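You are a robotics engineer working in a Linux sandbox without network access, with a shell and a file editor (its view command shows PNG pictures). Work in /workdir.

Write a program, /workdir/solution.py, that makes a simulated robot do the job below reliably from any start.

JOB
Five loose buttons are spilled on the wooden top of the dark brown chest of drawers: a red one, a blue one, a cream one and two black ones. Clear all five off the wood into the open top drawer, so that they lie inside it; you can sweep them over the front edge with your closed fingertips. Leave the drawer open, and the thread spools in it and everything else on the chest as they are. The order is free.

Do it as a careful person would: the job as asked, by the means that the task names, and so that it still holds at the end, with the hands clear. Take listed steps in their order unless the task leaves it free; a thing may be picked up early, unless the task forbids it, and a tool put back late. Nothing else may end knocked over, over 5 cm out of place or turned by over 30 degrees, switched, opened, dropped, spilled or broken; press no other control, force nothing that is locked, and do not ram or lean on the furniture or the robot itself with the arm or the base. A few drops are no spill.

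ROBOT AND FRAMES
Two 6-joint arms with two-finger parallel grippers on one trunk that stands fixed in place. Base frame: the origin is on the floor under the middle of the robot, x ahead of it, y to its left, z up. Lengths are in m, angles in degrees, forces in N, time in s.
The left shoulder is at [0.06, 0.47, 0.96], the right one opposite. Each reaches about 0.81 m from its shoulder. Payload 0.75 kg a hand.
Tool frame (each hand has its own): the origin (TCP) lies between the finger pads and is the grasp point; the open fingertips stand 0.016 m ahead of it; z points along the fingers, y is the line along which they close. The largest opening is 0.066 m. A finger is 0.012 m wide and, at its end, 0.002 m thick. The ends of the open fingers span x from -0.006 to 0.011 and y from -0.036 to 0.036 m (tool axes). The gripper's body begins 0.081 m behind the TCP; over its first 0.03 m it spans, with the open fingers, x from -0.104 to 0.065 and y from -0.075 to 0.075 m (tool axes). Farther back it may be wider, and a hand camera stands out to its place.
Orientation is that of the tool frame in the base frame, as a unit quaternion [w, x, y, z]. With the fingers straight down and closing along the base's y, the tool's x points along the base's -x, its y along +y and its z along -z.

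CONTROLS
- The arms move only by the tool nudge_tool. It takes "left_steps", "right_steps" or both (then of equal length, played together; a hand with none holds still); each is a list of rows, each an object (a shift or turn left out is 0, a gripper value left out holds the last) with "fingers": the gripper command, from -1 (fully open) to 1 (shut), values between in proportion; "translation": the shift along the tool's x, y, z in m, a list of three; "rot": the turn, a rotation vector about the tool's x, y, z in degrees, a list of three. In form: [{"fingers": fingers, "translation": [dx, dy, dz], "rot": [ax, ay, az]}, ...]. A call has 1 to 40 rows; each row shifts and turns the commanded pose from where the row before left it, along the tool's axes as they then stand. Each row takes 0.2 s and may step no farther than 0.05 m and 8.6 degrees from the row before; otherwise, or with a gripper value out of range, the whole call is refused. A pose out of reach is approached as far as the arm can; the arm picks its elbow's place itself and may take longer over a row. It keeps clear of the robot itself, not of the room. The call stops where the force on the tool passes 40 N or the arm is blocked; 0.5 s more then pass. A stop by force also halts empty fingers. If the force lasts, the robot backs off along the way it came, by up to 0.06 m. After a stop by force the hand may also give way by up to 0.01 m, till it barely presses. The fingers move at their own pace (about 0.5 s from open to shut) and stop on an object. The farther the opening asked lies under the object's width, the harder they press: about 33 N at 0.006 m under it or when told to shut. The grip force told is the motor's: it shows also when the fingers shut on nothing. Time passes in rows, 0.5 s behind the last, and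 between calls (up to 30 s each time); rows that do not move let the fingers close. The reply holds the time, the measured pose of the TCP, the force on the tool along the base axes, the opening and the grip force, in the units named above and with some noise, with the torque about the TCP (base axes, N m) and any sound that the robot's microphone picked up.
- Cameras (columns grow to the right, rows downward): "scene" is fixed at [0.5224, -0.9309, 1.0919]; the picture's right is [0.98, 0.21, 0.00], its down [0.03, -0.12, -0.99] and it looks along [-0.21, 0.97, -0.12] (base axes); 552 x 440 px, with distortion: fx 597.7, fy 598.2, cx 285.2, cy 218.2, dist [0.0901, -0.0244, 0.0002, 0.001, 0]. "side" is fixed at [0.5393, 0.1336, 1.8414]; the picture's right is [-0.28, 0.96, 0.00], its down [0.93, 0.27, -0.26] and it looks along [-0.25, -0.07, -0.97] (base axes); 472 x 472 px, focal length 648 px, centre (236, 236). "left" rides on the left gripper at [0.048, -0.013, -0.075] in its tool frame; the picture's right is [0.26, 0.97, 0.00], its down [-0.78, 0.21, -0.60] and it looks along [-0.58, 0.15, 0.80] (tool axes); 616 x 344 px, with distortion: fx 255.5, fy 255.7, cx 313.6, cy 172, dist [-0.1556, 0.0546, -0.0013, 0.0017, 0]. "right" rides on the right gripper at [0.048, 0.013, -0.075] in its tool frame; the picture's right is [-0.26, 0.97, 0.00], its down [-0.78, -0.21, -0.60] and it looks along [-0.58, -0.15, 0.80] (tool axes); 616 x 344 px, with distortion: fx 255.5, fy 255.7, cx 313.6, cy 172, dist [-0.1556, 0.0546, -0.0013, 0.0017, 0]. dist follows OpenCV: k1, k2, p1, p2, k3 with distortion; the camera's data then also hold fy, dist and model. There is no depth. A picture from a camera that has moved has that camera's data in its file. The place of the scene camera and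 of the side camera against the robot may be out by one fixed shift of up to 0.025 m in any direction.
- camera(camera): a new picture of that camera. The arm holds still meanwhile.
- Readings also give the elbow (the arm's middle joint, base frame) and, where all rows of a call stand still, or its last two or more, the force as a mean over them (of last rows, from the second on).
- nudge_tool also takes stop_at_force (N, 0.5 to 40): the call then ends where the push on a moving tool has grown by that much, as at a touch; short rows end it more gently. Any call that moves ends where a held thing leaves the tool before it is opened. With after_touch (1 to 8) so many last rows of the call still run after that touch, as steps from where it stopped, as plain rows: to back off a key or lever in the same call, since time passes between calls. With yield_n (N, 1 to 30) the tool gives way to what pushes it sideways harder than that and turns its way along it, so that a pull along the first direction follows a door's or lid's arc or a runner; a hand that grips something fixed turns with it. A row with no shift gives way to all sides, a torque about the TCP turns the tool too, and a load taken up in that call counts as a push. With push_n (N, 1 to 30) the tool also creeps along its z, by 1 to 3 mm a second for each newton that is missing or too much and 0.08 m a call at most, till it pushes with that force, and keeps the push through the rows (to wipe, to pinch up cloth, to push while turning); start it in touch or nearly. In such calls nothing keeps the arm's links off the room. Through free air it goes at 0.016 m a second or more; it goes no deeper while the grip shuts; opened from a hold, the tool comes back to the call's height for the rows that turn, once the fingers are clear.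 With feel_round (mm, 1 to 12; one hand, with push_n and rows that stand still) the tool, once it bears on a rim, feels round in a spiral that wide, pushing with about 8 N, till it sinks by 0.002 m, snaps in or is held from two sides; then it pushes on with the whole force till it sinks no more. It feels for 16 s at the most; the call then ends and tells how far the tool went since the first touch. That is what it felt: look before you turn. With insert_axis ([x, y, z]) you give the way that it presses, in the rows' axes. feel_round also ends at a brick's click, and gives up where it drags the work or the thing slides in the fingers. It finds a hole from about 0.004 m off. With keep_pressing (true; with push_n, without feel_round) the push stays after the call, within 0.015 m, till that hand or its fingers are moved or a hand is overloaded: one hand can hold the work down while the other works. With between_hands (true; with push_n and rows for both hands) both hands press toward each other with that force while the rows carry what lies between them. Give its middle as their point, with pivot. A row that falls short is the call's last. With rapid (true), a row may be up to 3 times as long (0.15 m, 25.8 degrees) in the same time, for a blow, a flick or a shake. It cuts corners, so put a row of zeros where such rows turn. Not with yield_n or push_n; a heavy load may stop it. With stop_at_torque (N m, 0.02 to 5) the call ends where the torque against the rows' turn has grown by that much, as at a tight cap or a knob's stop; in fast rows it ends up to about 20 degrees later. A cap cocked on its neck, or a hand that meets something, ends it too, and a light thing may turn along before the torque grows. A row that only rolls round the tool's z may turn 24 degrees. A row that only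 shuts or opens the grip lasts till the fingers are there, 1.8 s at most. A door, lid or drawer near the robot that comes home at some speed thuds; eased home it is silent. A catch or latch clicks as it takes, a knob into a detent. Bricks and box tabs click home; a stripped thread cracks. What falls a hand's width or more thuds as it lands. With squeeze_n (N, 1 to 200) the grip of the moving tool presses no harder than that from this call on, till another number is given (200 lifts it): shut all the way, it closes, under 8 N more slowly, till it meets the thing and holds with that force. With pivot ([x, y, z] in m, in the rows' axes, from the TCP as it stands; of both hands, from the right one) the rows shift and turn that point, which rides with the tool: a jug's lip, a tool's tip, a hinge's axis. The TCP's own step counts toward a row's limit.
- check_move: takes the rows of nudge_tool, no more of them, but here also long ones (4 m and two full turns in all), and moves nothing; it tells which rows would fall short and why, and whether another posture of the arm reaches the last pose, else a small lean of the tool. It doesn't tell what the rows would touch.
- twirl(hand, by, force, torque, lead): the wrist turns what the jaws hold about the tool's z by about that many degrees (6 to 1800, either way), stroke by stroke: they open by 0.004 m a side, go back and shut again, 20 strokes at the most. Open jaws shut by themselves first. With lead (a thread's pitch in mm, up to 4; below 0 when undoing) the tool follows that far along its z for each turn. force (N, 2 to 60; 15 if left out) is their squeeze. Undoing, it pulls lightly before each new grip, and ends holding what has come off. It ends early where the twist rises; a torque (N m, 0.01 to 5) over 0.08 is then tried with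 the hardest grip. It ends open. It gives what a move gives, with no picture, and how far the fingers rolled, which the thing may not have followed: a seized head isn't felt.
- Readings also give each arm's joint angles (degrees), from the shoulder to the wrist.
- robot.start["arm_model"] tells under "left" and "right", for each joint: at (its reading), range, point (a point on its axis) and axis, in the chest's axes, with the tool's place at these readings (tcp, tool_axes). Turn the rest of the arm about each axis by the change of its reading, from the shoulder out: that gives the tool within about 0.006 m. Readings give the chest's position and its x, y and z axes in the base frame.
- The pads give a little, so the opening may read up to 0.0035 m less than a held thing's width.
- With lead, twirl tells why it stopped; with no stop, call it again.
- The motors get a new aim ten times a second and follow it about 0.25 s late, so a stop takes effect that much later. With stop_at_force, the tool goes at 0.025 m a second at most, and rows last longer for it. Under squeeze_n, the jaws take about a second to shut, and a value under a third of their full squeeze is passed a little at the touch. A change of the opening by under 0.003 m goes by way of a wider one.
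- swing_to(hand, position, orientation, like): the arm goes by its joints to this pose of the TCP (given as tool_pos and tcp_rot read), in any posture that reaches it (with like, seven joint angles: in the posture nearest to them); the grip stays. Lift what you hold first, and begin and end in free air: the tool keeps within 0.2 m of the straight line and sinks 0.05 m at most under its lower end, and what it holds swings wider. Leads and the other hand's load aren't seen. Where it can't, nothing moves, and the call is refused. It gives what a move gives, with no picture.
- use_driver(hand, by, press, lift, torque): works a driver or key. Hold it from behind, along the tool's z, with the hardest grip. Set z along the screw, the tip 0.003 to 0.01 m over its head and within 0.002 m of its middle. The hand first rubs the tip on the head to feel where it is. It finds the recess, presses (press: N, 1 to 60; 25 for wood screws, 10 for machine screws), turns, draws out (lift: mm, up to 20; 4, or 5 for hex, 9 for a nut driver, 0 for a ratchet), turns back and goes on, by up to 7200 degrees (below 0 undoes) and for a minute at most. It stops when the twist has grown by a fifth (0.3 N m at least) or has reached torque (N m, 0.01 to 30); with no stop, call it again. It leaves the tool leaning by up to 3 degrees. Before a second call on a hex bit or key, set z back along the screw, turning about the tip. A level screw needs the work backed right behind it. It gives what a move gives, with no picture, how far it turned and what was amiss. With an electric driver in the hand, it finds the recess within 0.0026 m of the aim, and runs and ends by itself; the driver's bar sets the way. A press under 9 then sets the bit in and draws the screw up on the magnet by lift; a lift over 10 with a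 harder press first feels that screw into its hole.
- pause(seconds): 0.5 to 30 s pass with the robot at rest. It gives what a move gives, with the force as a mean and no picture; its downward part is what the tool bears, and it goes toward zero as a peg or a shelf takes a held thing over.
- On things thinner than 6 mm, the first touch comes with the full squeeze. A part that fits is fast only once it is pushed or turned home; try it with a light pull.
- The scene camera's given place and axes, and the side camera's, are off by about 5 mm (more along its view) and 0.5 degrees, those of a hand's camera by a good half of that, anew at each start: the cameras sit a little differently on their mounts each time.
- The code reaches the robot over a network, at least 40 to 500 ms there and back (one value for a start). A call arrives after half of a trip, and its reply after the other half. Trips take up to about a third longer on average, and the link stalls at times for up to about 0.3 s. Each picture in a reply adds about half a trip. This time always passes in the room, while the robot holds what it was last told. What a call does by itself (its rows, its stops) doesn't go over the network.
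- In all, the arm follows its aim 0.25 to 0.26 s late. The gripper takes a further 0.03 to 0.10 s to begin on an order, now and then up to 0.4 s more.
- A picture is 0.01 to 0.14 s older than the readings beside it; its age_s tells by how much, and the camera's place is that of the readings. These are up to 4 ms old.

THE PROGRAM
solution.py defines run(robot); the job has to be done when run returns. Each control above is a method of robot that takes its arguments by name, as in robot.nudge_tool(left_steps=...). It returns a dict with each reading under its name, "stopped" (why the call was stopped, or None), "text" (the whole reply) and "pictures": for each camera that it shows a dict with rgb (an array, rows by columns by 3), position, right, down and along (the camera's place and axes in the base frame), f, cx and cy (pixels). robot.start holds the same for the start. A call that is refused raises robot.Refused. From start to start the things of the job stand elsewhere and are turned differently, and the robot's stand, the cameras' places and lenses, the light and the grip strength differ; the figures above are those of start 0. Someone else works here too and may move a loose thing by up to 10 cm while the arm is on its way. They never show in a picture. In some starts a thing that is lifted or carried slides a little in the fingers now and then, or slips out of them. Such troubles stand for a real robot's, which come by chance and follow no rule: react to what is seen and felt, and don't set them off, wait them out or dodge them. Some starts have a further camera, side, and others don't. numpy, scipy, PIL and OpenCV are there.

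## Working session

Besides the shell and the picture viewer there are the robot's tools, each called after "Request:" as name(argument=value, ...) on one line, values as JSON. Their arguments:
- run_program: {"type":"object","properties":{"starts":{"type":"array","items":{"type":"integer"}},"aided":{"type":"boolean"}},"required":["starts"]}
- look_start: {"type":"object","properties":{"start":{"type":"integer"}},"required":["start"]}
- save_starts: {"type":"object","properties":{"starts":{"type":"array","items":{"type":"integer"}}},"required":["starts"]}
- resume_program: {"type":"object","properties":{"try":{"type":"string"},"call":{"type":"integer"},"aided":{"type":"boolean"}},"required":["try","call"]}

Start 0 reads:
t: 0.0
left_tool_pos: [0.3097, 0.1723, 1.0938]
left_tcp_rot: [-0.002, 0.0, 1.0, 0.004]
left_force: [-1.1, 0.4, -1.2]
left_ft_torque: [-0.05, -0.04, -0.02]
left_gripper_width: 0.0661
left_gripper_force: 0.0
left_joint angles: [50.1, 6.6, 0.0, 75.3, -0.1, 98.7, 50.0]
left_elbow: [0.1201, 0.398, 1.2511]
right_tool_pos: [0.3431, -0.0864, 1.0184]
right_tcp_rot: [-0.003, 0.0, 1.0, -0.006]
right_force: [1.0, -0.2, -0.7]
right_ft_torque: [-0.01, 0.04, 0.04]
right_gripper_width: 0.0661
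right_gripper_force: 0.0
right_joint angles: [53.6, 24.7, 0.0, 63.3, -0.1, 92.7, 53.6]
right_elbow: [0.166, -0.3261, 1.2079]
chest position: [-0.0, -0.0001, 0.96]
chest axes: [[1.0, 0.0, 0.0], [0.0, 1.0, 0.0], [0.0, 0.0, 1.0]]
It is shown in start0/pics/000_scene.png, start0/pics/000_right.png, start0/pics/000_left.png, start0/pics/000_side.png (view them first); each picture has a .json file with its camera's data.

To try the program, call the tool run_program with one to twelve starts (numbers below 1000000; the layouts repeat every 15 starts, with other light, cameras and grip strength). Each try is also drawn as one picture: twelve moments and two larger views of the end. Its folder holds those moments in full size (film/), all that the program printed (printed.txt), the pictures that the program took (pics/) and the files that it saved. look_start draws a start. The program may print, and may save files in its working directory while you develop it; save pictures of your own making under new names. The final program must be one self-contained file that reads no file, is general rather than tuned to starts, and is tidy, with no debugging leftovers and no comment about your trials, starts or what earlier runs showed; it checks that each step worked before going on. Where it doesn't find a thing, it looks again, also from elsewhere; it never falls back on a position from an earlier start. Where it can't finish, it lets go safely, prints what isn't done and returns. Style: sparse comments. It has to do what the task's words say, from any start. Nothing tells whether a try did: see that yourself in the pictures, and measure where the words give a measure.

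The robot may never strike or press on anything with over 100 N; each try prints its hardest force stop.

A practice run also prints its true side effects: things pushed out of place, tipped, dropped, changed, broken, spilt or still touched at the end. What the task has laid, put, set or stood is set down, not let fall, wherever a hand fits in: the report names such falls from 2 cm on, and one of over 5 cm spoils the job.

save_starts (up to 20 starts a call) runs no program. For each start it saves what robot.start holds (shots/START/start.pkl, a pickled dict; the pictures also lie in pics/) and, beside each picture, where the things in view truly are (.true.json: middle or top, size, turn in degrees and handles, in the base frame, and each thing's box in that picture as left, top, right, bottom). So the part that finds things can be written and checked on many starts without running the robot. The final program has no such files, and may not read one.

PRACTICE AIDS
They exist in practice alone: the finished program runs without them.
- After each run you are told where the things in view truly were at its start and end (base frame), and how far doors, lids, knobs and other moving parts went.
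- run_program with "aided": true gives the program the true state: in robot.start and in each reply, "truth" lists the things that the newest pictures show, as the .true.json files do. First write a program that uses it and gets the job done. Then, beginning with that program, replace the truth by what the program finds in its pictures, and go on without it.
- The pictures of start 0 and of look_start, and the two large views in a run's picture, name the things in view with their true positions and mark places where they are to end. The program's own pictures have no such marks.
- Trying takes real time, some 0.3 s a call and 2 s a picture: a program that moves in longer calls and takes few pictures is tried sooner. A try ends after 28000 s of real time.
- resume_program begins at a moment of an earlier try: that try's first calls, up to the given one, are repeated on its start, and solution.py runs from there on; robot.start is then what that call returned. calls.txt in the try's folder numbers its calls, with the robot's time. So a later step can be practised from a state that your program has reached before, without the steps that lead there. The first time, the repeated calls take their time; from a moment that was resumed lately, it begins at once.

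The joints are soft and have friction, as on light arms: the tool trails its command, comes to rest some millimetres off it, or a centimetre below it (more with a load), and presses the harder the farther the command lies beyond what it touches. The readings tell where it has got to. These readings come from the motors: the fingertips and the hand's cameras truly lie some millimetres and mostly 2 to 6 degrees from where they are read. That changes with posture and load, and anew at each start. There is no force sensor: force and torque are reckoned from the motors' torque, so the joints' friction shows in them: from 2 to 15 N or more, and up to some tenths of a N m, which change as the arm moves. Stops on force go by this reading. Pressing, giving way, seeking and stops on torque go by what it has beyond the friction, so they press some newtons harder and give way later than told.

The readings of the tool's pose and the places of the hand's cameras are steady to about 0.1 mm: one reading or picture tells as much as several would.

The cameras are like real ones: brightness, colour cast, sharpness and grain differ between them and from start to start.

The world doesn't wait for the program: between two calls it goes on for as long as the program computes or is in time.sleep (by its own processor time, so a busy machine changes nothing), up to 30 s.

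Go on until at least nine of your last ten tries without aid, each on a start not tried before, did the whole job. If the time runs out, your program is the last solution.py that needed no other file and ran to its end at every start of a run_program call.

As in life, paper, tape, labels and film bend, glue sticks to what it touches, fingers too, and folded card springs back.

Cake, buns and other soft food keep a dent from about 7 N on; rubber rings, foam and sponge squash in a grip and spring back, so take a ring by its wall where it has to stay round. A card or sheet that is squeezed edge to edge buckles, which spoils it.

```bash
cd /workdir; ls -laR . | head -50; cat start0/pics/*.json; nproc; python3 -V
```

```text
.:
total 16
drwxr-xr-x  4 agent agent 4096 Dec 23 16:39 .
drwxr-xr-x 22 root  root  4096 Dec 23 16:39 ..
drwxr-xr-x  2 agent agent 4096 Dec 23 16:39 pics
drwxr-xr-x  3 agent agent 4096 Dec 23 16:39 start0

./pics:
total 8
drwxr-xr-x 2 agent agent 4096 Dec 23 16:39 .
drwxr-xr-x 4 agent agent 4096 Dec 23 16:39 ..

./start0:
total 12
drwxr-xr-x 3 agent agent 4096 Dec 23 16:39 .
drwxr-xr-x 4 agent agent 4096 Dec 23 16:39 ..
drwxr-xr-x 2 agent agent 4096 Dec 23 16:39 pics

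./start0/pics:
total 1216
drwxr-xr-x 2 agent agent   4096 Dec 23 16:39 .
drwxr-xr-x 3 agent agent   4096 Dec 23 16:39 ..
-rw-r--r-- 1 agent agent    275 Jan  1  1970 000_left.json
-rw-r--r-- 1 agent agent 310532 Jan  1  1970 000_left.png
-rw-r--r-- 1 agent agent    279 Jan  1  1970 000_right.json
-rw-r--r-- 1 agent agent 290819 Jan  1  1970 000_right.png
-rw-r--r-- 1 agent agent    273 Jan  1  1970 000_scene.json
-rw-r--r-- 1 agent agent 275493 Jan  1  1970 000_scene.png
-rw-r--r-- 1 agent agent    196 Jan  1  1970 000_side.json
-rw-r--r-- 1 agent agent 335037 Jan  1  1970 000_side.png
{"position": [0.262, 0.1583, 1.1679], "right": [-0.2565, 0.9665, 0.0112], "down": [0.7784, 0.1997, 0.5952], "along": [0.573, 0.1614, -0.8035], "f": 255.5, "cx": 313.6, "cy": 172.0, "fy": 255.7, "dist": [-0.1556, 0.0546, -0.0013, 0.0017, 0], "model": "radial", "age_s": 0.093}{"position": [0.2953, -0.0732, 1.0932], "right": [0.256, 0.9666, -0.0118], "down": [0.7791, -0.1991, 0.5944], "along": [0.5722, -0.1614, -0.8041], "f": 255.5, "cx": 313.6, "cy": 172.0, "fy": 255.7, "dist": [-0.1556, 0.0546, -0.0013, 0.0017, 0], "model": "radial", "age_s": 0.093}{"position": [0.5224, -0.9309, 1.0919], "right": [0.9771, 0.2126, 0.0], "down": [0.025, -0.1151, -0.993], "along": [-0.2111, 0.9703, -0.1178], "f": 597.7, "cx": 285.2, "cy": 218.2, "fy": 598.2, "dist": [0.0901, -0.0244, 0.0002, 0.001, 0], "model": "radial", "age_s": 0.099}{"position": [0.5393, 0.1336, 1.8414], "right": [-0.2823, 0.9593, 0.0], "down": [0.9258, 0.2725, -0.262], "along": [-0.2514, -0.074, -0.9651], "f": 648.4, "cx": 236.0, "cy": 236.0, "age_s": 0.086}2
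Python 3.13.15
```

View /workdir/start0/pics/000_scene.png

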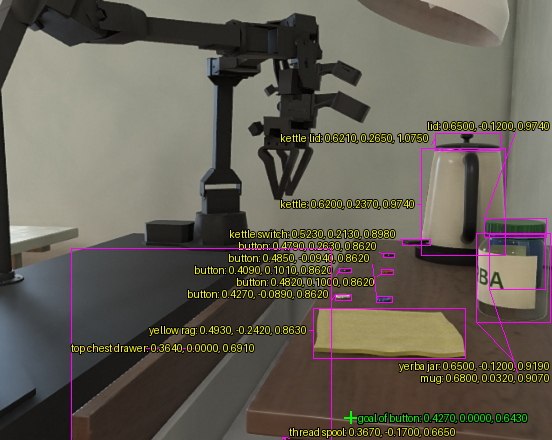

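View /workdir/start0/pics/000_right.png

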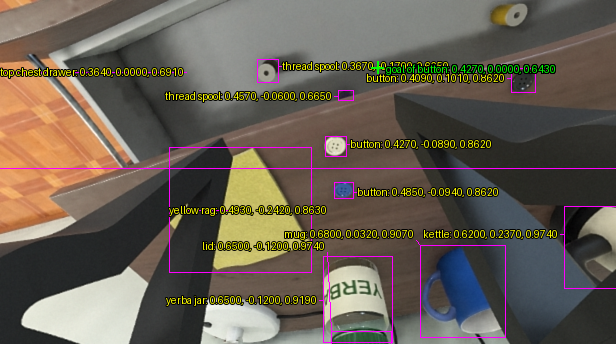

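View /workdir/start0/pics/000_left.png

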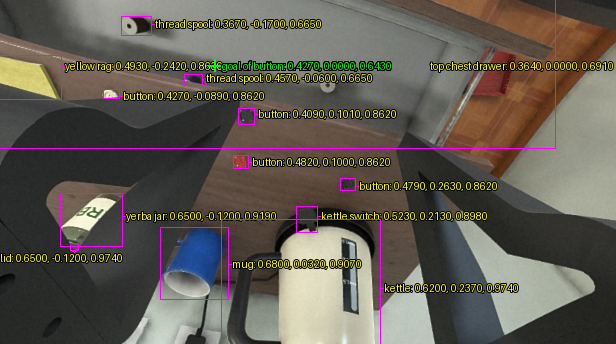

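View /workdir/start0/pics/000_side.png

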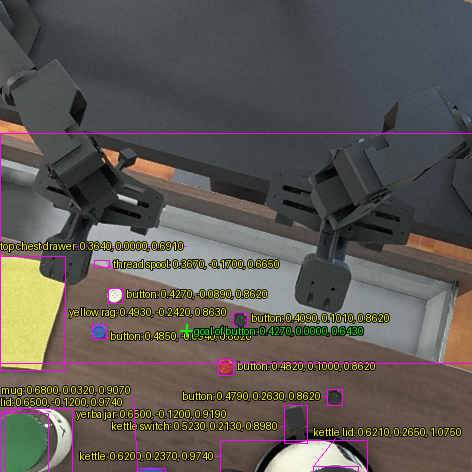

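Request:
save_starts(starts=[0,1,2,3,4,5,6,7,8,9,10,11,12,13,14,15,16,17,18,19])

```text
shots/0: start.pkl, pics/000_scene.true.json, pics/000_right.true.json, pics/000_left.true.json, pics/000_side.true.json
shots/1: start.pkl, pics/000_scene.true.json, pics/000_right.true.json, pics/000_left.true.json, pics/000_side.true.json
start 2: the simulator could not run this start; take another
shots/3: start.pkl, pics/000_scene.true.json, pics/000_right.true.json, pics/000_left.true.json, pics/000_side.true.json
shots/4: start.pkl, pics/000_scene.true.json, pics/000_right.true.json, pics/000_left.true.json, pics/000_side.true.json
shots/5: start.pkl, pics/000_scene.true.json, pics/000_right.true.json, pics/000_left.true.json, pics/000_side.true.json
shots/6: start.pkl, pics/000_scene.true.json, pics/000_right.true.json, pics/000_left.true.json, pics/000_side.true.json
shots/7: start.pkl, pics/000_scene.true.json, pics/000_right.true.json, pics/000_left.true.json, pics/000_side.true.json
shots/8: start.pkl, pics/000_scene.true.json, pics/000_right.true.json, pics/000_left.true.json, pics/000_side.true.json
shots/9: start.pkl, pics/000_scene.true.json, pics/000_right.true.json, pics/000_left.true.json, pics/000_side.true.json
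shots/10: start.pkl, pics/000_scene.true.json, pics/000_right.true.json, pics/000_left.true.json, pics/000_side.true.json
shots/11: start.pkl, pics/000_scene.true.json, pics/000_right.true.json, pics/000_left.true.json, pics/000_side.true.json
shots/12: start.pkl, pics/000_scene.true.json, pics/000_right.true.json, pics/000_left.true.json, pics/000_side.true.json
shots/13: start.pkl, pics/000_scene.true.json, pics/000_right.true.json, pics/000_left.true.json, pics/000_side.true.json
shots/14: start.pkl, pics/000_scene.true.json, pics/000_right.true.json, pics/000_left.true.json, pics/000_side.true.json
shots/15: start.pkl, pics/000_scene.true.json, pics/000_right.true.json, pics/000_left.true.json, pics/000_side.true.json
shots/16: start.pkl, pics/000_scene.true.json, pics/000_right.true.json, pics/000_left.true.json, pics/000_side.true.json
shots/17: start.pkl, pics/000_scene.true.json, pics/000_right.true.json, pics/000_left.true.json, pics/000_side.true.json
shots/18: start.pkl, pics/000_scene.true.json, pics/000_right.true.json, pics/000_left.true.json, pics/000_side.true.json
shots/19: start.pkl, pics/000_scene.true.json, pics/000_right.true.json, pics/000_left.true.json, pics/000_side.true.json
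```

```bash
cd /workdir; ls -R shots/0; cat shots/0/pics/000_side.true.json; echo; python3 -c "
import pickle,pprint
d=pickle.load(open('shots/0/start.pkl','rb'))
for k,v in d.items():
    if k=='pictures':
        for c,p in v.items(): print(c,{a:(b if a!='rgb' else b.shape) for a,b in p.items()})
    else: print(k, repr(v))
"
```

```text
shots/0:
pics
start.pkl

shots/0/pics:
000_left.json
000_left.png
000_left.true.json
000_right.json
000_right.png
000_right.true.json
000_scene.json
000_scene.png
000_scene.true.json
000_side.json
000_side.png
000_side.true.json
{"time_s": 0.0, "things": [{"name": "button", "centre": [0.427, -0.089, 0.862], "size": [0.022, 0.021, 0.004], "yaw": 151.0, "tilt": 0, "foot_top_z": [0.86, 0.864], "box": [108, 288, 122, 303]}, {"name": "top chest drawer inside", "top": [0.427, 0.0, 0.643], "size": [0.837, 0.354], "yaw": -90.0}, {"name": "button", "centre": [0.482, 0.1, 0.862], "size": [0.022, 0.021, 0.004], "yaw": -56.0, "tilt": 0, "foot_top_z": [0.86, 0.864], "box": [218, 359, 233, 375]}, {"name": "button", "centre": [0.485, -0.094, 0.862], "size": [0.022, 0.021, 0.004], "yaw": -110.0, "tilt": 0, "foot_top_z": [0.86, 0.864], "box": [92, 324, 106, 339]}, {"name": "button", "centre": [0.409, 0.101, 0.862], "size": [0.022, 0.021, 0.004], "yaw": -102.0, "tilt": 0, "foot_top_z": [0.86, 0.864], "box": [233, 312, 247, 326]}, {"name": "button", "centre": [0.479, 0.263, 0.862], "size": [0.022, 0.021, 0.004], "yaw": -5.0, "tilt": 0, "foot_top_z": [0.86, 0.864], "box": [327, 389, 342, 405]}, {"name": "yellow rag", "centre": [0.493, -0.242, 0.863], "corners": [[0.578, -0.312, 0.866], [0.561, -0.156, 0.863], [0.404, -0.17, 0.863], [0.422, -0.327, 0.863]], "top_z": 0.866, "own_corners": [[0.404, -0.17, 0.863], [0.422, -0.327, 0.863], [0.578, -0.312, 0.866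], [0.561, -0.156, 0.863]], "lies_open": 1.0, "box": [0, 256, 65, 370]}, {"name": "kettle switch", "centre": [0.523, 0.213, 0.898], "handles": [[0.519, 0.21, 0.902]], "moves": "turns", "axis": [0.5, -0.87, 0.0], "pivot": [0.557, 0.232, 0.898], "now": 0.0, "shut_open": [0.0, 14.0], "box": [284, 405, 307, 443]}, {"name": "lid", "centre": [0.65, -0.12, 0.974], "size": [0.072, 0.071, 0.015], "yaw": -90.0, "tilt": 0, "foot_top_z": [0.966, 0.981], "box": [0, 413, 48, 472]}, {"name": "kettle lid", "centre": [0.621, 0.265, 1.075], "handles": [[0.62, 0.281, 1.098]], "moves": "turns", "axis": [1.0, 0.0, 0.0], "pivot": [0.62, 0.206, 1.075], "now": -0.0, "shut_open": [0.0, 82.0], "box": [313, 466, 358, 472]}, {"name": "yerba jar", "centre": [0.65, -0.12, 0.919], "size": [0.084, 0.084, 0.118], "yaw": -90.0, "tilt": 0, "foot_top_z": [0.86, 0.978], "box": [5, 408, 72, 472]}, {"name": "top chest drawer", "centre": [0.364, 0.0, 0.691], "handles": [[0.196, 0.24, 0.723], [0.196, -0.24, 0.723]], "moves": "slides", "axis": [-1.0, 0.0, 0.0], "now": 0.18, "shut_open": [0.0, 0.343], "box": [0, 133, 472, 363]}, {"name": "kettle", "centre": [0.62, 0.237, 0.974], "size": [0.219, 0.156, 0.196], "yaw": -90.0, "tilt": 0, "foot_top_z": [0.876, 1.072], "handles": [[0.62, 0.143, 0.989]], "box": [220, 440, 367, 472]}, {"name": "thread spool", "centre": [0.367, -0.17, 0.665], "size": [0.028, 0.028, 0.045], "yaw": -120.0, "tilt": 0, "foot_top_z": [0.643, 0.688], "box": [94, 260, 109, 267]}, {"name": "thread spool", "centre": [0.457, -0.06, 0.665], "size": [0.028, 0.028, 0.045], "yaw": 78.0, "tilt": 0, "foot_top_z": [0.643, 0.688]}, {"name": "mug", "centre": [0.68, 0.032, 0.907], "size": [0.116, 0.078, 0.095], "yaw": -90.0, "tilt": 0, "foot_top_z": [0.86, 0.955], "handles": [[0.68, -0.022, 0.915]], "box": [137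, 468, 165, 472]}]}
stopped None
text 't: 0.0\nleft_tool_pos: [0.3097, 0.1723, 1.0938]\nleft_tcp_rot: [-0.002, 0.0, 1.0, 0.004]\nleft_force: [-1.1, 0.4, -1.2]\nleft_ft_torque: [-0.05, -0.04, -0.02]\nleft_gripper_width: 0.0661\nleft_gripper_force: 0.0\nleft_joint angles: [50.1, 6.6, 0.0, 75.3, -0.1, 98.7, 50.0]\nleft_elbow: [0.1201, 0.398, 1.2511]\nright_tool_pos: [0.3431, -0.0864, 1.0184]\nright_tcp_rot: [-0.003, 0.0, 1.0, -0.006]\nright_force: [1.0, -0.2, -0.7]\nright_ft_torque: [-0.01, 0.04, 0.04]\nright_gripper_width: 0.0661\nright_gripper_force: 0.0\nright_joint angles: [53.6, 24.7, 0.0, 63.3, -0.1, 92.7, 53.6]\nright_elbow: [0.166, -0.3261, 1.2079]\nchest position: [-0.0, -0.0001, 0.96]\nchest axes: [[1.0, 0.0, 0.0], [0.0, 1.0, 0.0], [0.0, 0.0, 1.0]]'
t 0.0
left_tool_pos [0.3097, 0.1723, 1.0938]
left_tcp_rot [-0.002, 0.0, 1.0, 0.004]
left_force [-1.1, 0.4, -1.2]
left_ft_torque [-0.05, -0.04, -0.02]
left_gripper_width 0.0661
left_gripper_force 0.0
left_joint angles [50.1, 6.6, 0.0, 75.3, -0.1, 98.7, 50.0]
left_elbow [0.1201, 0.398, 1.2511]
right_tool_pos [0.3431, -0.0864, 1.0184]
right_tcp_rot [-0.003, 0.0, 1.0, -0.006]
right_force [1.0, -0.2, -0.7]
right_ft_torque [-0.01, 0.04, 0.04]
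right_gripper_width 0.0661
right_gripper_force 0.0
right_joint angles [53.6, 24.7, 0.0, 63.3, -0.1, 92.7, 53.6]
right_elbow [0.166, -0.3261, 1.2079]
chest position [-0.0, -0.0001, 0.96]
chest axes [[1.0, 0.0, 0.0], [0.0, 1.0, 0.0], [0.0, 0.0, 1.0]]
scene {'position': array([ 0.5224, -0.9309,  1.0919]), 'right': array([0.9771, 0.2126, 0.    ]), 'down': array([ 0.025 , -0.1151, -0.993 ]), 'along': array([-0.2111,  0.9703, -0.1178]), 'f': 597.7, 'cx': 285.2, 'cy': 218.2, 'fy': 598.2, 'dist': array([ 0.0901, -0.0244,  0.0002,  0.001 ,  0.    ]), 'model': 'radial', 'age_s': 0.099, 'rgb': (440, 552, 3)}
right {'position': array([ 0.2953, -0.0732,  1.0932]), 'right': array([ 0.256 ,  0.9666, -0.0118]), 'down': array([ 0.7791, -0.1991,  0.5944]), 'along': array([ 0.5722, -0.1614, -0.8041]), 'f': 255.5, 'cx': 313.6, 'cy': 172.0, 'fy': 255.7, 'dist': array([-0.1556,  0.0546, -0.0013,  0.0017,  0.    ]), 'model': 'radial', 'age_s': 0.093, 'rgb': (344, 616, 3)}
left {'position': array([0.262 , 0.1583, 1.1679]), 'right': array([-0.2565,  0.9665,  0.0112]), 'down': array([0.7784, 0.1997, 0.5952]), 'along': array([ 0.573 ,  0.1614, -0.8035]), 'f': 255.5, 'cx': 313.6, 'cy': 172.0, 'fy': 255.7, 'dist': array([-0.1556,  0.0546, -0.0013,  0.0017,  0.    ]), 'model': 'radial', 'age_s': 0.093, 'rgb': (344, 616, 3)}
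side {'position': array([0.5393, 0.1336, 1.8414]), 'right': array([-0.2823,  0.9593,  0.    ]), 'down': array([ 0.9258,  0.2725, -0.262 ]), 'along': array([-0.2514, -0.074 , -0.9651]), 'f': 648.4, 'cx': 236.0, 'cy': 236.0, 'age_s': 0.086, 'rgb': (472, 472, 3)}
arm_model {'left': {'at': [50.09, 6.59, 0.0, 75.3, -0.09, 98.73, 50.03], 'range': [[-175.0, 175.0], [-104.0, 70.0], [0.0, 0.0], [2.0, 178.0], [-175.0, 175.0], [-105.0, 126.0], [-175.0, 175.0]], 'point': [[0.06, 0.47, -0.0481], [0.06, 0.47, 0.0], [0.06, 0.47, 0.0], [0.1201, 0.3982, 0.2912], [0.2471, 0.2463, 0.3194], [0.3106, 0.1704, 0.3335], [0.31, 0.1714, 0.2288]], 'axis': [[0.0, 0.0, -1.0], [0.767, 0.6416, 0.0], [0.0, 0.0, 0.0], [0.767, 0.6416, 0.0], [-0.6352, 0.7593, -0.1411], [0.7669, 0.6418, 0.0016], [0.0057, -0.0093, 0.9999]], 'slides': [False, False, False, False, False, False, False], 'tcp': [0.3096, 0.1723, 0.1338], 'tool_axes': [[-1.0, -0.0001, 0.0049], [-0.0001, 1.0, 0.0093], [-0.0049, 0.0093, -0.9999]]}, 'right': {'at': [53.61, 24.7, 0.0, 63.34, -0.09, 92.74, 53.59], 'range': [[-175.0, 175.0], [-104.0, 70.0], [0.0, 0.0], [2.0, 178.0], [-175.0, 175.0], [-105.0, 126.0], [-175.0, 175.0]], 'point': [[0.06, -0.47, -0.048], [0.06, -0.47, 0.0], [0.06, -0.47, 0.0], [0.1665, -0.3255, 0.2477], [0.2851, -0.1646, 0.2545], [0.3443, -0.0842, 0.2579], [0.3436, -0.0854, 0.1532]], 'axis': [[0.0, 0.0, 1.0], [-0.805, 0.5932, 0.0], [0.0, 0.0, 0.0], [-0.805, 0.5932, 0.0], [0.5929, 0.8046, 0.0342], [-0.805, 0.5933, -0.0015], [-0.0068, -0.0118, -0.9999]], 'slides': [False, False, False, False, False, False, False], 'tcp': [0.3431, -0.0865, 0.0582], 'tool_axes': [[-1.0, 0.0005, 0.006], [0.0005, 0.9999, -0.0118], [-0.006, -0.0118, -0.9999]]}}
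```

```bash
cd /workdir; cat > sum.py <<'E'
import json,glob,pickle,sys,os
for s in sorted(map(int,os.listdir('shots'))):
    if len(sys.argv)>1 and str(s) not in sys.argv[1:]: continue
    d=pickle.load(open(f'shots/{s}/start.pkl','rb'))
    th={}
    for f in glob.glob(f'shots/{s}/pics/*.true.json'):
        for t in json.load(open(f))['things']:
            p=t.get('centre',t.get('top'))
            th[(t['name'],tuple(p))]=t
    print('==',s,list(d['pictures']),d['left_tool_pos'],d['right_tool_pos'],d['chest position'], d['arm_model']['left']['point'][1])
    for (n,p),t in sorted(th.items()):
        if n in('lid','kettle lid'):continue
        print('   ',n,p,t.get('size',''),t.get('yaw',''),t.get('now',''),t.get('corners',''),t.get('axis',''))
    for c in('scene','side'):
        if c in d['pictures']:
            p=d['pictures'][c];print('   cam',c,p['position'],p['along'],p['f'],p['rgb'].shape)
E
python3 sum.py 0 1 3 4 5 6 7 15 16
```

```text
== 0 ['scene', 'right', 'left', 'side'] [0.3097, 0.1723, 1.0938] [0.3431, -0.0864, 1.0184] [-0.0, -0.0001, 0.96] [0.06, 0.47, 0.0]
    button (0.409, 0.101, 0.862) [0.022, 0.021, 0.004] -102.0   
    button (0.427, -0.089, 0.862) [0.022, 0.021, 0.004] 151.0   
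    button (0.479, 0.263, 0.862) [0.022, 0.021, 0.004] -5.0   
    button (0.482, 0.1, 0.862) [0.022, 0.021, 0.004] -56.0   
    button (0.485, -0.094, 0.862) [0.022, 0.021, 0.004] -110.0   
    kettle (0.62, 0.237, 0.974) [0.219, 0.156, 0.196] -90.0   
    kettle switch (0.523, 0.213, 0.898)   0.0  [0.5, -0.87, 0.0]
    mug (0.68, 0.032, 0.907) [0.116, 0.078, 0.095] -90.0   
    thread spool (0.367, -0.17, 0.665) [0.028, 0.028, 0.045] -120.0   
    thread spool (0.457, -0.06, 0.665) [0.028, 0.028, 0.045] 78.0   
    top chest drawer (0.364, 0.0, 0.691)   0.18  [-1.0, 0.0, 0.0]
    top chest drawer inside (0.427, 0.0, 0.643) [0.837, 0.354] -90.0   
    yellow rag (0.493, -0.242, 0.863)    [[0.578, -0.312, 0.866], [0.561, -0.156, 0.863], [0.404, -0.17, 0.863], [0.422, -0.327, 0.863]] 
    yerba jar (0.65, -0.12, 0.919) [0.084, 0.084, 0.118] -90.0   
   cam scene [ 0.5224 -0.9309  1.0919] [-0.2111  0.9703 -0.1178] 597.7 (440, 552, 3)
   cam side [0.5393 0.1336 1.8414] [-0.2514 -0.074  -0.9651] 648.4 (472, 472, 3)
== 1 ['scene', 'right', 'left', 'side'] [0.3298, 0.1289, 1.0193] [0.3425, -0.0887, 1.0188] [0.0002, -0.0, 0.9601] [0.06, 0.47, 0.0]
    button (0.449, -0.022, 0.862) [0.022, 0.021, 0.004] 164.0   
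    button (0.474, -0.058, 0.862) [0.022, 0.021, 0.004] 13.0   
    button (0.477, 0.0, 0.862) [0.022, 0.021, 0.004] -109.0   
    button (0.478, 0.111, 0.862) [0.022, 0.021, 0.004] 128.0   
    button (0.517, 0.1, 0.862) [0.022, 0.021, 0.004] 49.0   
    kettle (0.62, 0.287, 0.974) [0.219, 0.156, 0.196] -90.0   
    kettle base (0.62, 0.318, 0.871) [0.179, 0.179, 0.023] -90.0   
    kettle switch (0.523, 0.263, 0.898)   0.0  [0.5, -0.87, 0.0]
    mug (0.68, 0.082, 0.907) [0.116, 0.078, 0.095] -90.0   
    thread spool (0.367, -0.12, 0.665) [0.028, 0.028, 0.045] -120.0   
    top chest drawer (0.364, 0.05, 0.691)   0.18  [-1.0, 0.0, 0.0]
    top chest drawer inside (0.427, 0.05, 0.643) [0.837, 0.354] -90.0   
    yellow rag (0.493, -0.192, 0.863)    [[0.578, -0.262, 0.866], [0.561, -0.106, 0.863], [0.404, -0.12, 0.863], [0.422, -0.277, 0.863]] 
    yerba jar (0.65, -0.07, 0.919) [0.084, 0.084, 0.118] -90.0   
   cam scene [0.3769 0.9577 1.2129] [-0.0218 -0.8982 -0.4391] 413.0 (440, 552, 3)
   cam side [0.6158 0.0316 1.8355] [-0.298   0.0837 -0.9509] 648.4 (472, 472, 3)
== 3 ['scene', 'right', 'left', 'side'] [0.3754, 0.1845, 1.0189] [0.3278, -0.1321, 1.0194] [-0.0001, 0.0001, 0.9601] [0.06, 0.47, 0.0]
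    button (0.408, 0.082, 0.862) [0.022, 0.021, 0.004] 122.0   
    button (0.456, 0.176, 0.862) [0.022, 0.021, 0.004] -34.0   
    button (0.506, 0.078, 0.862) [0.022, 0.021, 0.004] -61.0   
    button (0.526, -0.026, 0.862) [0.022, 0.021, 0.004] -131.0   
    button (0.562, -0.07, 0.862) [0.022, 0.021, 0.004] 136.0   
    kettle (0.62, 0.237, 0.974) [0.219, 0.156, 0.196] -90.0   
    kettle base (0.62, 0.268, 0.871) [0.179, 0.179, 0.023] -90.0   
    kettle switch (0.523, 0.213, 0.898)   0.0  [0.5, -0.87, 0.0]
    mug (0.68, 0.032, 0.907) [0.116, 0.078, 0.095] -90.0   
    thread spool (0.387, 0.21, 0.665) [0.028, 0.028, 0.045] 95.0   
    top chest drawer (0.364, 0.0, 0.691)   0.18  [-1.0, 0.0, 0.0]
    top chest drawer inside (0.427, 0.0, 0.643) [0.837, 0.354] -90.0   
    yellow rag (0.493, -0.242, 0.863)    [[0.578, -0.312, 0.866], [0.561, -0.156, 0.863], [0.404, -0.17, 0.863], [0.422, -0.327, 0.863]] 
    yerba jar (0.65, -0.12, 0.919) [0.084, 0.084, 0.118] -90.0   
   cam scene [ 0.2353 -0.9291  1.0812] [ 0.1523  0.9712 -0.1832] 597.7 (440, 552, 3)
   cam side [ 0.3461 -0.158   1.8483] [ 0.0703  0.2845 -0.9561] 648.4 (472, 472, 3)
== 4 ['scene', 'right', 'left', 'side'] [0.4417, 0.3765, 1.0684] [0.3538, -0.0167, 1.0174] [0.0, -0.0001, 0.96] [0.06, 0.47, 0.0]
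    button (0.403, 0.226, 0.862) [0.022, 0.021, 0.004] 57.0   
    button (0.457, 0.334, 0.862) [0.022, 0.021, 0.004] 58.0   
    button (0.491, 0.228, 0.862) [0.022, 0.021, 0.004] -85.0   
    button (0.525, 0.162, 0.862) [0.022, 0.021, 0.004] 14.0   
    button (0.535, -0.029, 0.862) [0.022, 0.021, 0.004] 143.0   
    kettle (0.62, 0.336, 0.974) [0.219, 0.156, 0.196] -90.0   
    kettle base (0.62, 0.368, 0.871) [0.179, 0.179, 0.023] -90.0   
    kettle switch (0.524, 0.312, 0.898)   0.0  [0.5, -0.87, 0.0]
    thread spool (0.367, -0.07, 0.665) [0.028, 0.028, 0.045] -120.0   
    thread spool (0.457, 0.04, 0.665) [0.028, 0.028, 0.045] 78.0   
    top chest drawer (0.364, 0.1, 0.691)   0.18  [-1.0, 0.0, 0.0]
    top chest drawer inside (0.427, 0.1, 0.643) [0.837, 0.354] -90.0   
    yellow rag (0.493, -0.142, 0.863)    [[0.578, -0.212, 0.866], [0.561, -0.056, 0.863], [0.404, -0.07, 0.863], [0.422, -0.227, 0.863]] 
    yerba jar (0.65, -0.02, 0.919) [0.084, 0.084, 0.118] -90.0   
   cam scene [-0.0556  0.9581  1.0502] [ 0.4888 -0.869  -0.0763] 597.7 (440, 552, 3)
   cam side [ 0.4817 -0.0888  1.8463] [-0.1315  0.2232 -0.9659] 648.4 (472, 472, 3)
== 5 ['scene', 'right', 'left', 'side'] [0.2719, 0.2268, 1.1489] [0.3529, -0.0308, 1.0176] [-0.0001, -0.0001, 0.9599] [0.06, 0.47, 0.0]
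    button (0.504, -0.058, 0.862) [0.022, 0.021, 0.004] -161.0   
    button (0.512, 0.052, 0.862) [0.022, 0.021, 0.004] -142.0   
    button (0.528, 0.279, 0.862) [0.022, 0.021, 0.004] 27.0   
    button (0.54, 0.204, 0.862) [0.022, 0.021, 0.004] 48.0   
    button (0.576, 0.129, 0.862) [0.022, 0.021, 0.004] -128.0   
    kettle switch (0.574, 0.262, 0.898)   0.0  [0.5, -0.87, 0.0]
    mug (0.73, 0.082, 0.907) [0.116, 0.078, 0.095] -90.0   
    thread spool (0.417, -0.12, 0.665) [0.028, 0.028, 0.045] -120.0   
    thread spool (0.507, -0.01, 0.665) [0.028, 0.028, 0.045] 78.0   
    top chest drawer (0.414, 0.05, 0.691)   0.18  [-1.0, 0.0, 0.0]
    top chest drawer inside (0.477, 0.05, 0.643) [0.837, 0.354] -90.0   
    yellow rag (0.543, -0.192, 0.863)    [[0.628, -0.262, 0.866], [0.611, -0.106, 0.863], [0.454, -0.12, 0.863], [0.472, -0.277, 0.863]] 
    yerba jar (0.7, -0.07, 0.919) [0.084, 0.084, 0.118] -90.0   
   cam scene [0.5471 0.9226 1.2907] [-0.1474 -0.8509 -0.5042] 422.0 (440, 552, 3)
   cam side [0.3489 0.3338 1.8179] [ 0.0456 -0.2141 -0.9757] 545.9 (472, 472, 3)
== 6 ['scene', 'right', 'left', 'side'] [0.4301, 0.3093, 1.0408] [0.3438, -0.0836, 1.0183] [0.0002, -0.0001, 0.9598] [0.06, 0.47, 0.0]
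    button (0.431, -0.047, 0.862) [0.022, 0.021, 0.004] -171.0   
    button (0.448, 0.307, 0.862) [0.022, 0.021, 0.004] -153.0   
    button (0.459, 0.04, 0.862) [0.022, 0.021, 0.004] 41.0   
    button (0.463, 0.167, 0.862) [0.022, 0.021, 0.004] 27.0   
    button (0.554, -0.069, 0.862) [0.022, 0.021, 0.004] 173.0   
    kettle (0.62, 0.287, 0.974) [0.219, 0.156, 0.196] -90.0   
    kettle base (0.62, 0.318, 0.871) [0.179, 0.179, 0.023] -90.0   
    kettle switch (0.523, 0.263, 0.898)   0.0  [0.5, -0.87, 0.0]
    mug (0.68, 0.082, 0.907) [0.116, 0.078, 0.095] -90.0   
    thread spool (0.367, -0.12, 0.665) [0.028, 0.028, 0.045] -120.0   
    top chest drawer (0.364, 0.05, 0.691)   0.18  [-1.0, 0.0, 0.0]
    top chest drawer inside (0.427, 0.05, 0.643) [0.837, 0.354] -90.0   
    yellow rag (0.493, -0.192, 0.863)    [[0.578, -0.262, 0.866], [0.561, -0.106, 0.863], [0.404, -0.12, 0.863], [0.422, -0.277, 0.863]] 
    yerba jar (0.65, -0.07, 0.919) [0.084, 0.084, 0.118] -90.0   
   cam scene [ 0.4893 -0.882   1.1041] [-0.1384  0.982  -0.1285] 597.7 (440, 552, 3)
   cam side [0.0716 0.1802 1.7971] [ 0.3829 -0.138  -0.9134] 648.4 (472, 472, 3)
== 7 ['scene', 'right', 'left', 'side'] [0.2692, 0.109, 1.0633] [0.3259, -0.1393, 1.0197] [-0.0, 0.0001, 0.9601] [0.06, 0.47, 0.0]
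    button (0.407, 0.023, 0.862) [0.022, 0.021, 0.004] -114.0   
    button (0.423, -0.03, 0.862) [0.022, 0.021, 0.004] -21.0   
    button (0.504, -0.032, 0.862) [0.022, 0.021, 0.004] -72.0   
    button (0.517, -0.091, 0.862) [0.022, 0.021, 0.004] 64.0   
    button (0.565, -0.057, 0.862) [0.022, 0.021, 0.004] 31.0   
    kettle (0.62, 0.237, 0.974) [0.219, 0.156, 0.196] -90.0   
    kettle switch (0.523, 0.213, 0.898)   0.0  [0.5, -0.87, 0.0]
    mug (0.68, 0.032, 0.907) [0.116, 0.078, 0.095] -90.0   
    thread spool (0.367, -0.17, 0.665) [0.028, 0.028, 0.045] -120.0   
    thread spool (0.457, -0.06, 0.665) [0.028, 0.028, 0.045] 78.0   
    top chest drawer (0.364, 0.0, 0.691)   0.18  [-1.0, 0.0, 0.0]
    top chest drawer inside (0.427, 0.0, 0.643) [0.837, 0.354] -90.0   
    yellow rag (0.493, -0.242, 0.863)    [[0.578, -0.312, 0.866], [0.561, -0.156, 0.863], [0.404, -0.17, 0.863], [0.422, -0.327, 0.863]] 
    yerba jar (0.65, -0.12, 0.919) [0.084, 0.084, 0.118] -90.0   
   cam scene [ 0.0901 -0.8307  1.2757] [ 0.3341  0.8627 -0.3797] 597.7 (440, 552, 3)
   cam side [0.5377 0.2282 1.823 ] [-0.178  -0.2043 -0.9626] 648.4 (472, 472, 3)
== 15 ['scene', 'right', 'left', 'side'] [0.2653, 0.1179, 1.0772] [0.2787, -0.0795, 1.0824] [-0.0002, 0.0001, 0.9599] [0.06, 0.47, 0.0]
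    button (0.409, 0.101, 0.862) [0.022, 0.021, 0.004] -102.0   
    button (0.427, -0.089, 0.862) [0.022, 0.021, 0.004] 151.0   
    button (0.479, 0.263, 0.862) [0.022, 0.021, 0.004] -5.0   
    button (0.482, 0.1, 0.862) [0.022, 0.021, 0.004] -56.0   
    button (0.485, -0.094, 0.862) [0.022, 0.021, 0.004] -110.0   
    kettle (0.62, 0.237, 0.974) [0.219, 0.156, 0.196] -90.0   
    kettle base (0.62, 0.268, 0.871) [0.179, 0.179, 0.023] -90.0   
    kettle switch (0.523, 0.213, 0.898)   0.0  [0.5, -0.87, 0.0]
    thread spool (0.367, -0.17, 0.665) [0.028, 0.028, 0.045] -120.0   
    thread spool (0.387, 0.21, 0.665) [0.028, 0.028, 0.045] 95.0   
    top chest drawer (0.364, 0.0, 0.691)   0.18  [-1.0, 0.0, 0.0]
    top chest drawer inside (0.427, 0.0, 0.643) [0.837, 0.354] -90.0   
    yellow rag (0.493, -0.242, 0.863)    [[0.578, -0.312, 0.866], [0.561, -0.156, 0.863], [0.404, -0.17, 0.863], [0.422, -0.327, 0.863]] 
    yerba jar (0.65, -0.12, 0.919) [0.084, 0.084, 0.118] -90.0   
   cam scene [ 0.0782 -0.8272  1.2734] [ 0.3     0.886  -0.3534] 597.7 (440, 552, 3)
   cam side [0.3429 0.0626 1.8591] [-0.0086  0.028  -0.9996] 648.4 (472, 472, 3)
== 16 ['scene', 'right', 'left', 'side'] [0.366, 0.2024, 1.0198] [0.3229, -0.146, 1.0198] [-0.0003, 0.0, 0.9601] [0.06, 0.47, 0.0]
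    button (0.449, -0.022, 0.862) [0.022, 0.021, 0.004] 164.0   
    button (0.474, -0.058, 0.862) [0.022, 0.021, 0.004] 13.0   
    button (0.477, 0.0, 0.862) [0.022, 0.021, 0.004] -109.0   
    button (0.478, 0.111, 0.862) [0.022, 0.021, 0.004] 128.0   
    button (0.517, 0.1, 0.862) [0.022, 0.021, 0.004] 49.0   
    kettle (0.62, 0.286, 0.974) [0.219, 0.156, 0.196] -90.0   
    kettle base (0.62, 0.318, 0.871) [0.179, 0.179, 0.023] -90.0   
    kettle switch (0.524, 0.262, 0.898)   0.0  [0.5, -0.87, 0.0]
    mug (0.68, 0.082, 0.907) [0.116, 0.078, 0.095] -90.0   
    thread spool (0.367, -0.12, 0.665) [0.028, 0.028, 0.045] -120.0   
    thread spool (0.387, 0.26, 0.665) [0.028, 0.028, 0.045] 95.0   
    top chest drawer inside (0.427, 0.05, 0.643) [0.837, 0.354] -90.0   
    yellow rag (0.493, -0.192, 0.863)    [[0.578, -0.262, 0.866], [0.561, -0.106, 0.863], [0.404, -0.12, 0.863], [0.422, -0.277, 0.863]] 
    yerba jar (0.65, -0.07, 0.919) [0.084, 0.084, 0.118] -90.0   
   cam scene [ 0.275  -0.8478  1.2199] [ 0.0694  0.949  -0.3076] 597.7 (440, 552, 3)
   cam side [0.4238 0.1187 1.8594] [-1.084e-01  7.000e-04 -9.941e-01] 648.4 (472, 472, 3)
```

```bash
cd /workdir; cat > mont.py <<'E'
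import pickle,sys,os,cv2,numpy as np
def mont(ims,cols,labels=None):
    h=max(i.shape[0] for i in ims);w=max(i.shape[1] for i in ims)
    rows=(len(ims)+cols-1)//cols
    M=np.zeros((rows*h,cols*w,3),np.uint8)
    for k,i in enumerate(ims):
        r,c=divmod(k,cols);M[r*h:r*h+i.shape[0],c*w:c*w+i.shape[1]]=i
        if labels: cv2.putText(M,str(labels[k]),(c*w+3,r*h+16),0,.55,(255,0,255),2)
    return M
if __name__=='__main__':
    cam=sys.argv[1];ss=sys.argv[3:]
    ims=[pickle.load(open(f'shots/{s}/start.pkl','rb'))['pictures'][cam]['rgb'] for s in ss]
    cv2.imwrite('m_%s.png'%cam,mont(ims,int(sys.argv[2]),ss)[...,::-1])
E
python3 mont.py side 4 0 1 3 4 5 6 7 8 9 10 11 12; python3 mont.py scene 3 0 1 3 4 5 6 7 8 9; python3 mont.py right 3 0 1 3 4 5 6 7 8 9 10 11 12;python3 mont.py left 3 0 1 3 4 5 6 7 8 9 10 11 12
```

```text
(no output)
```

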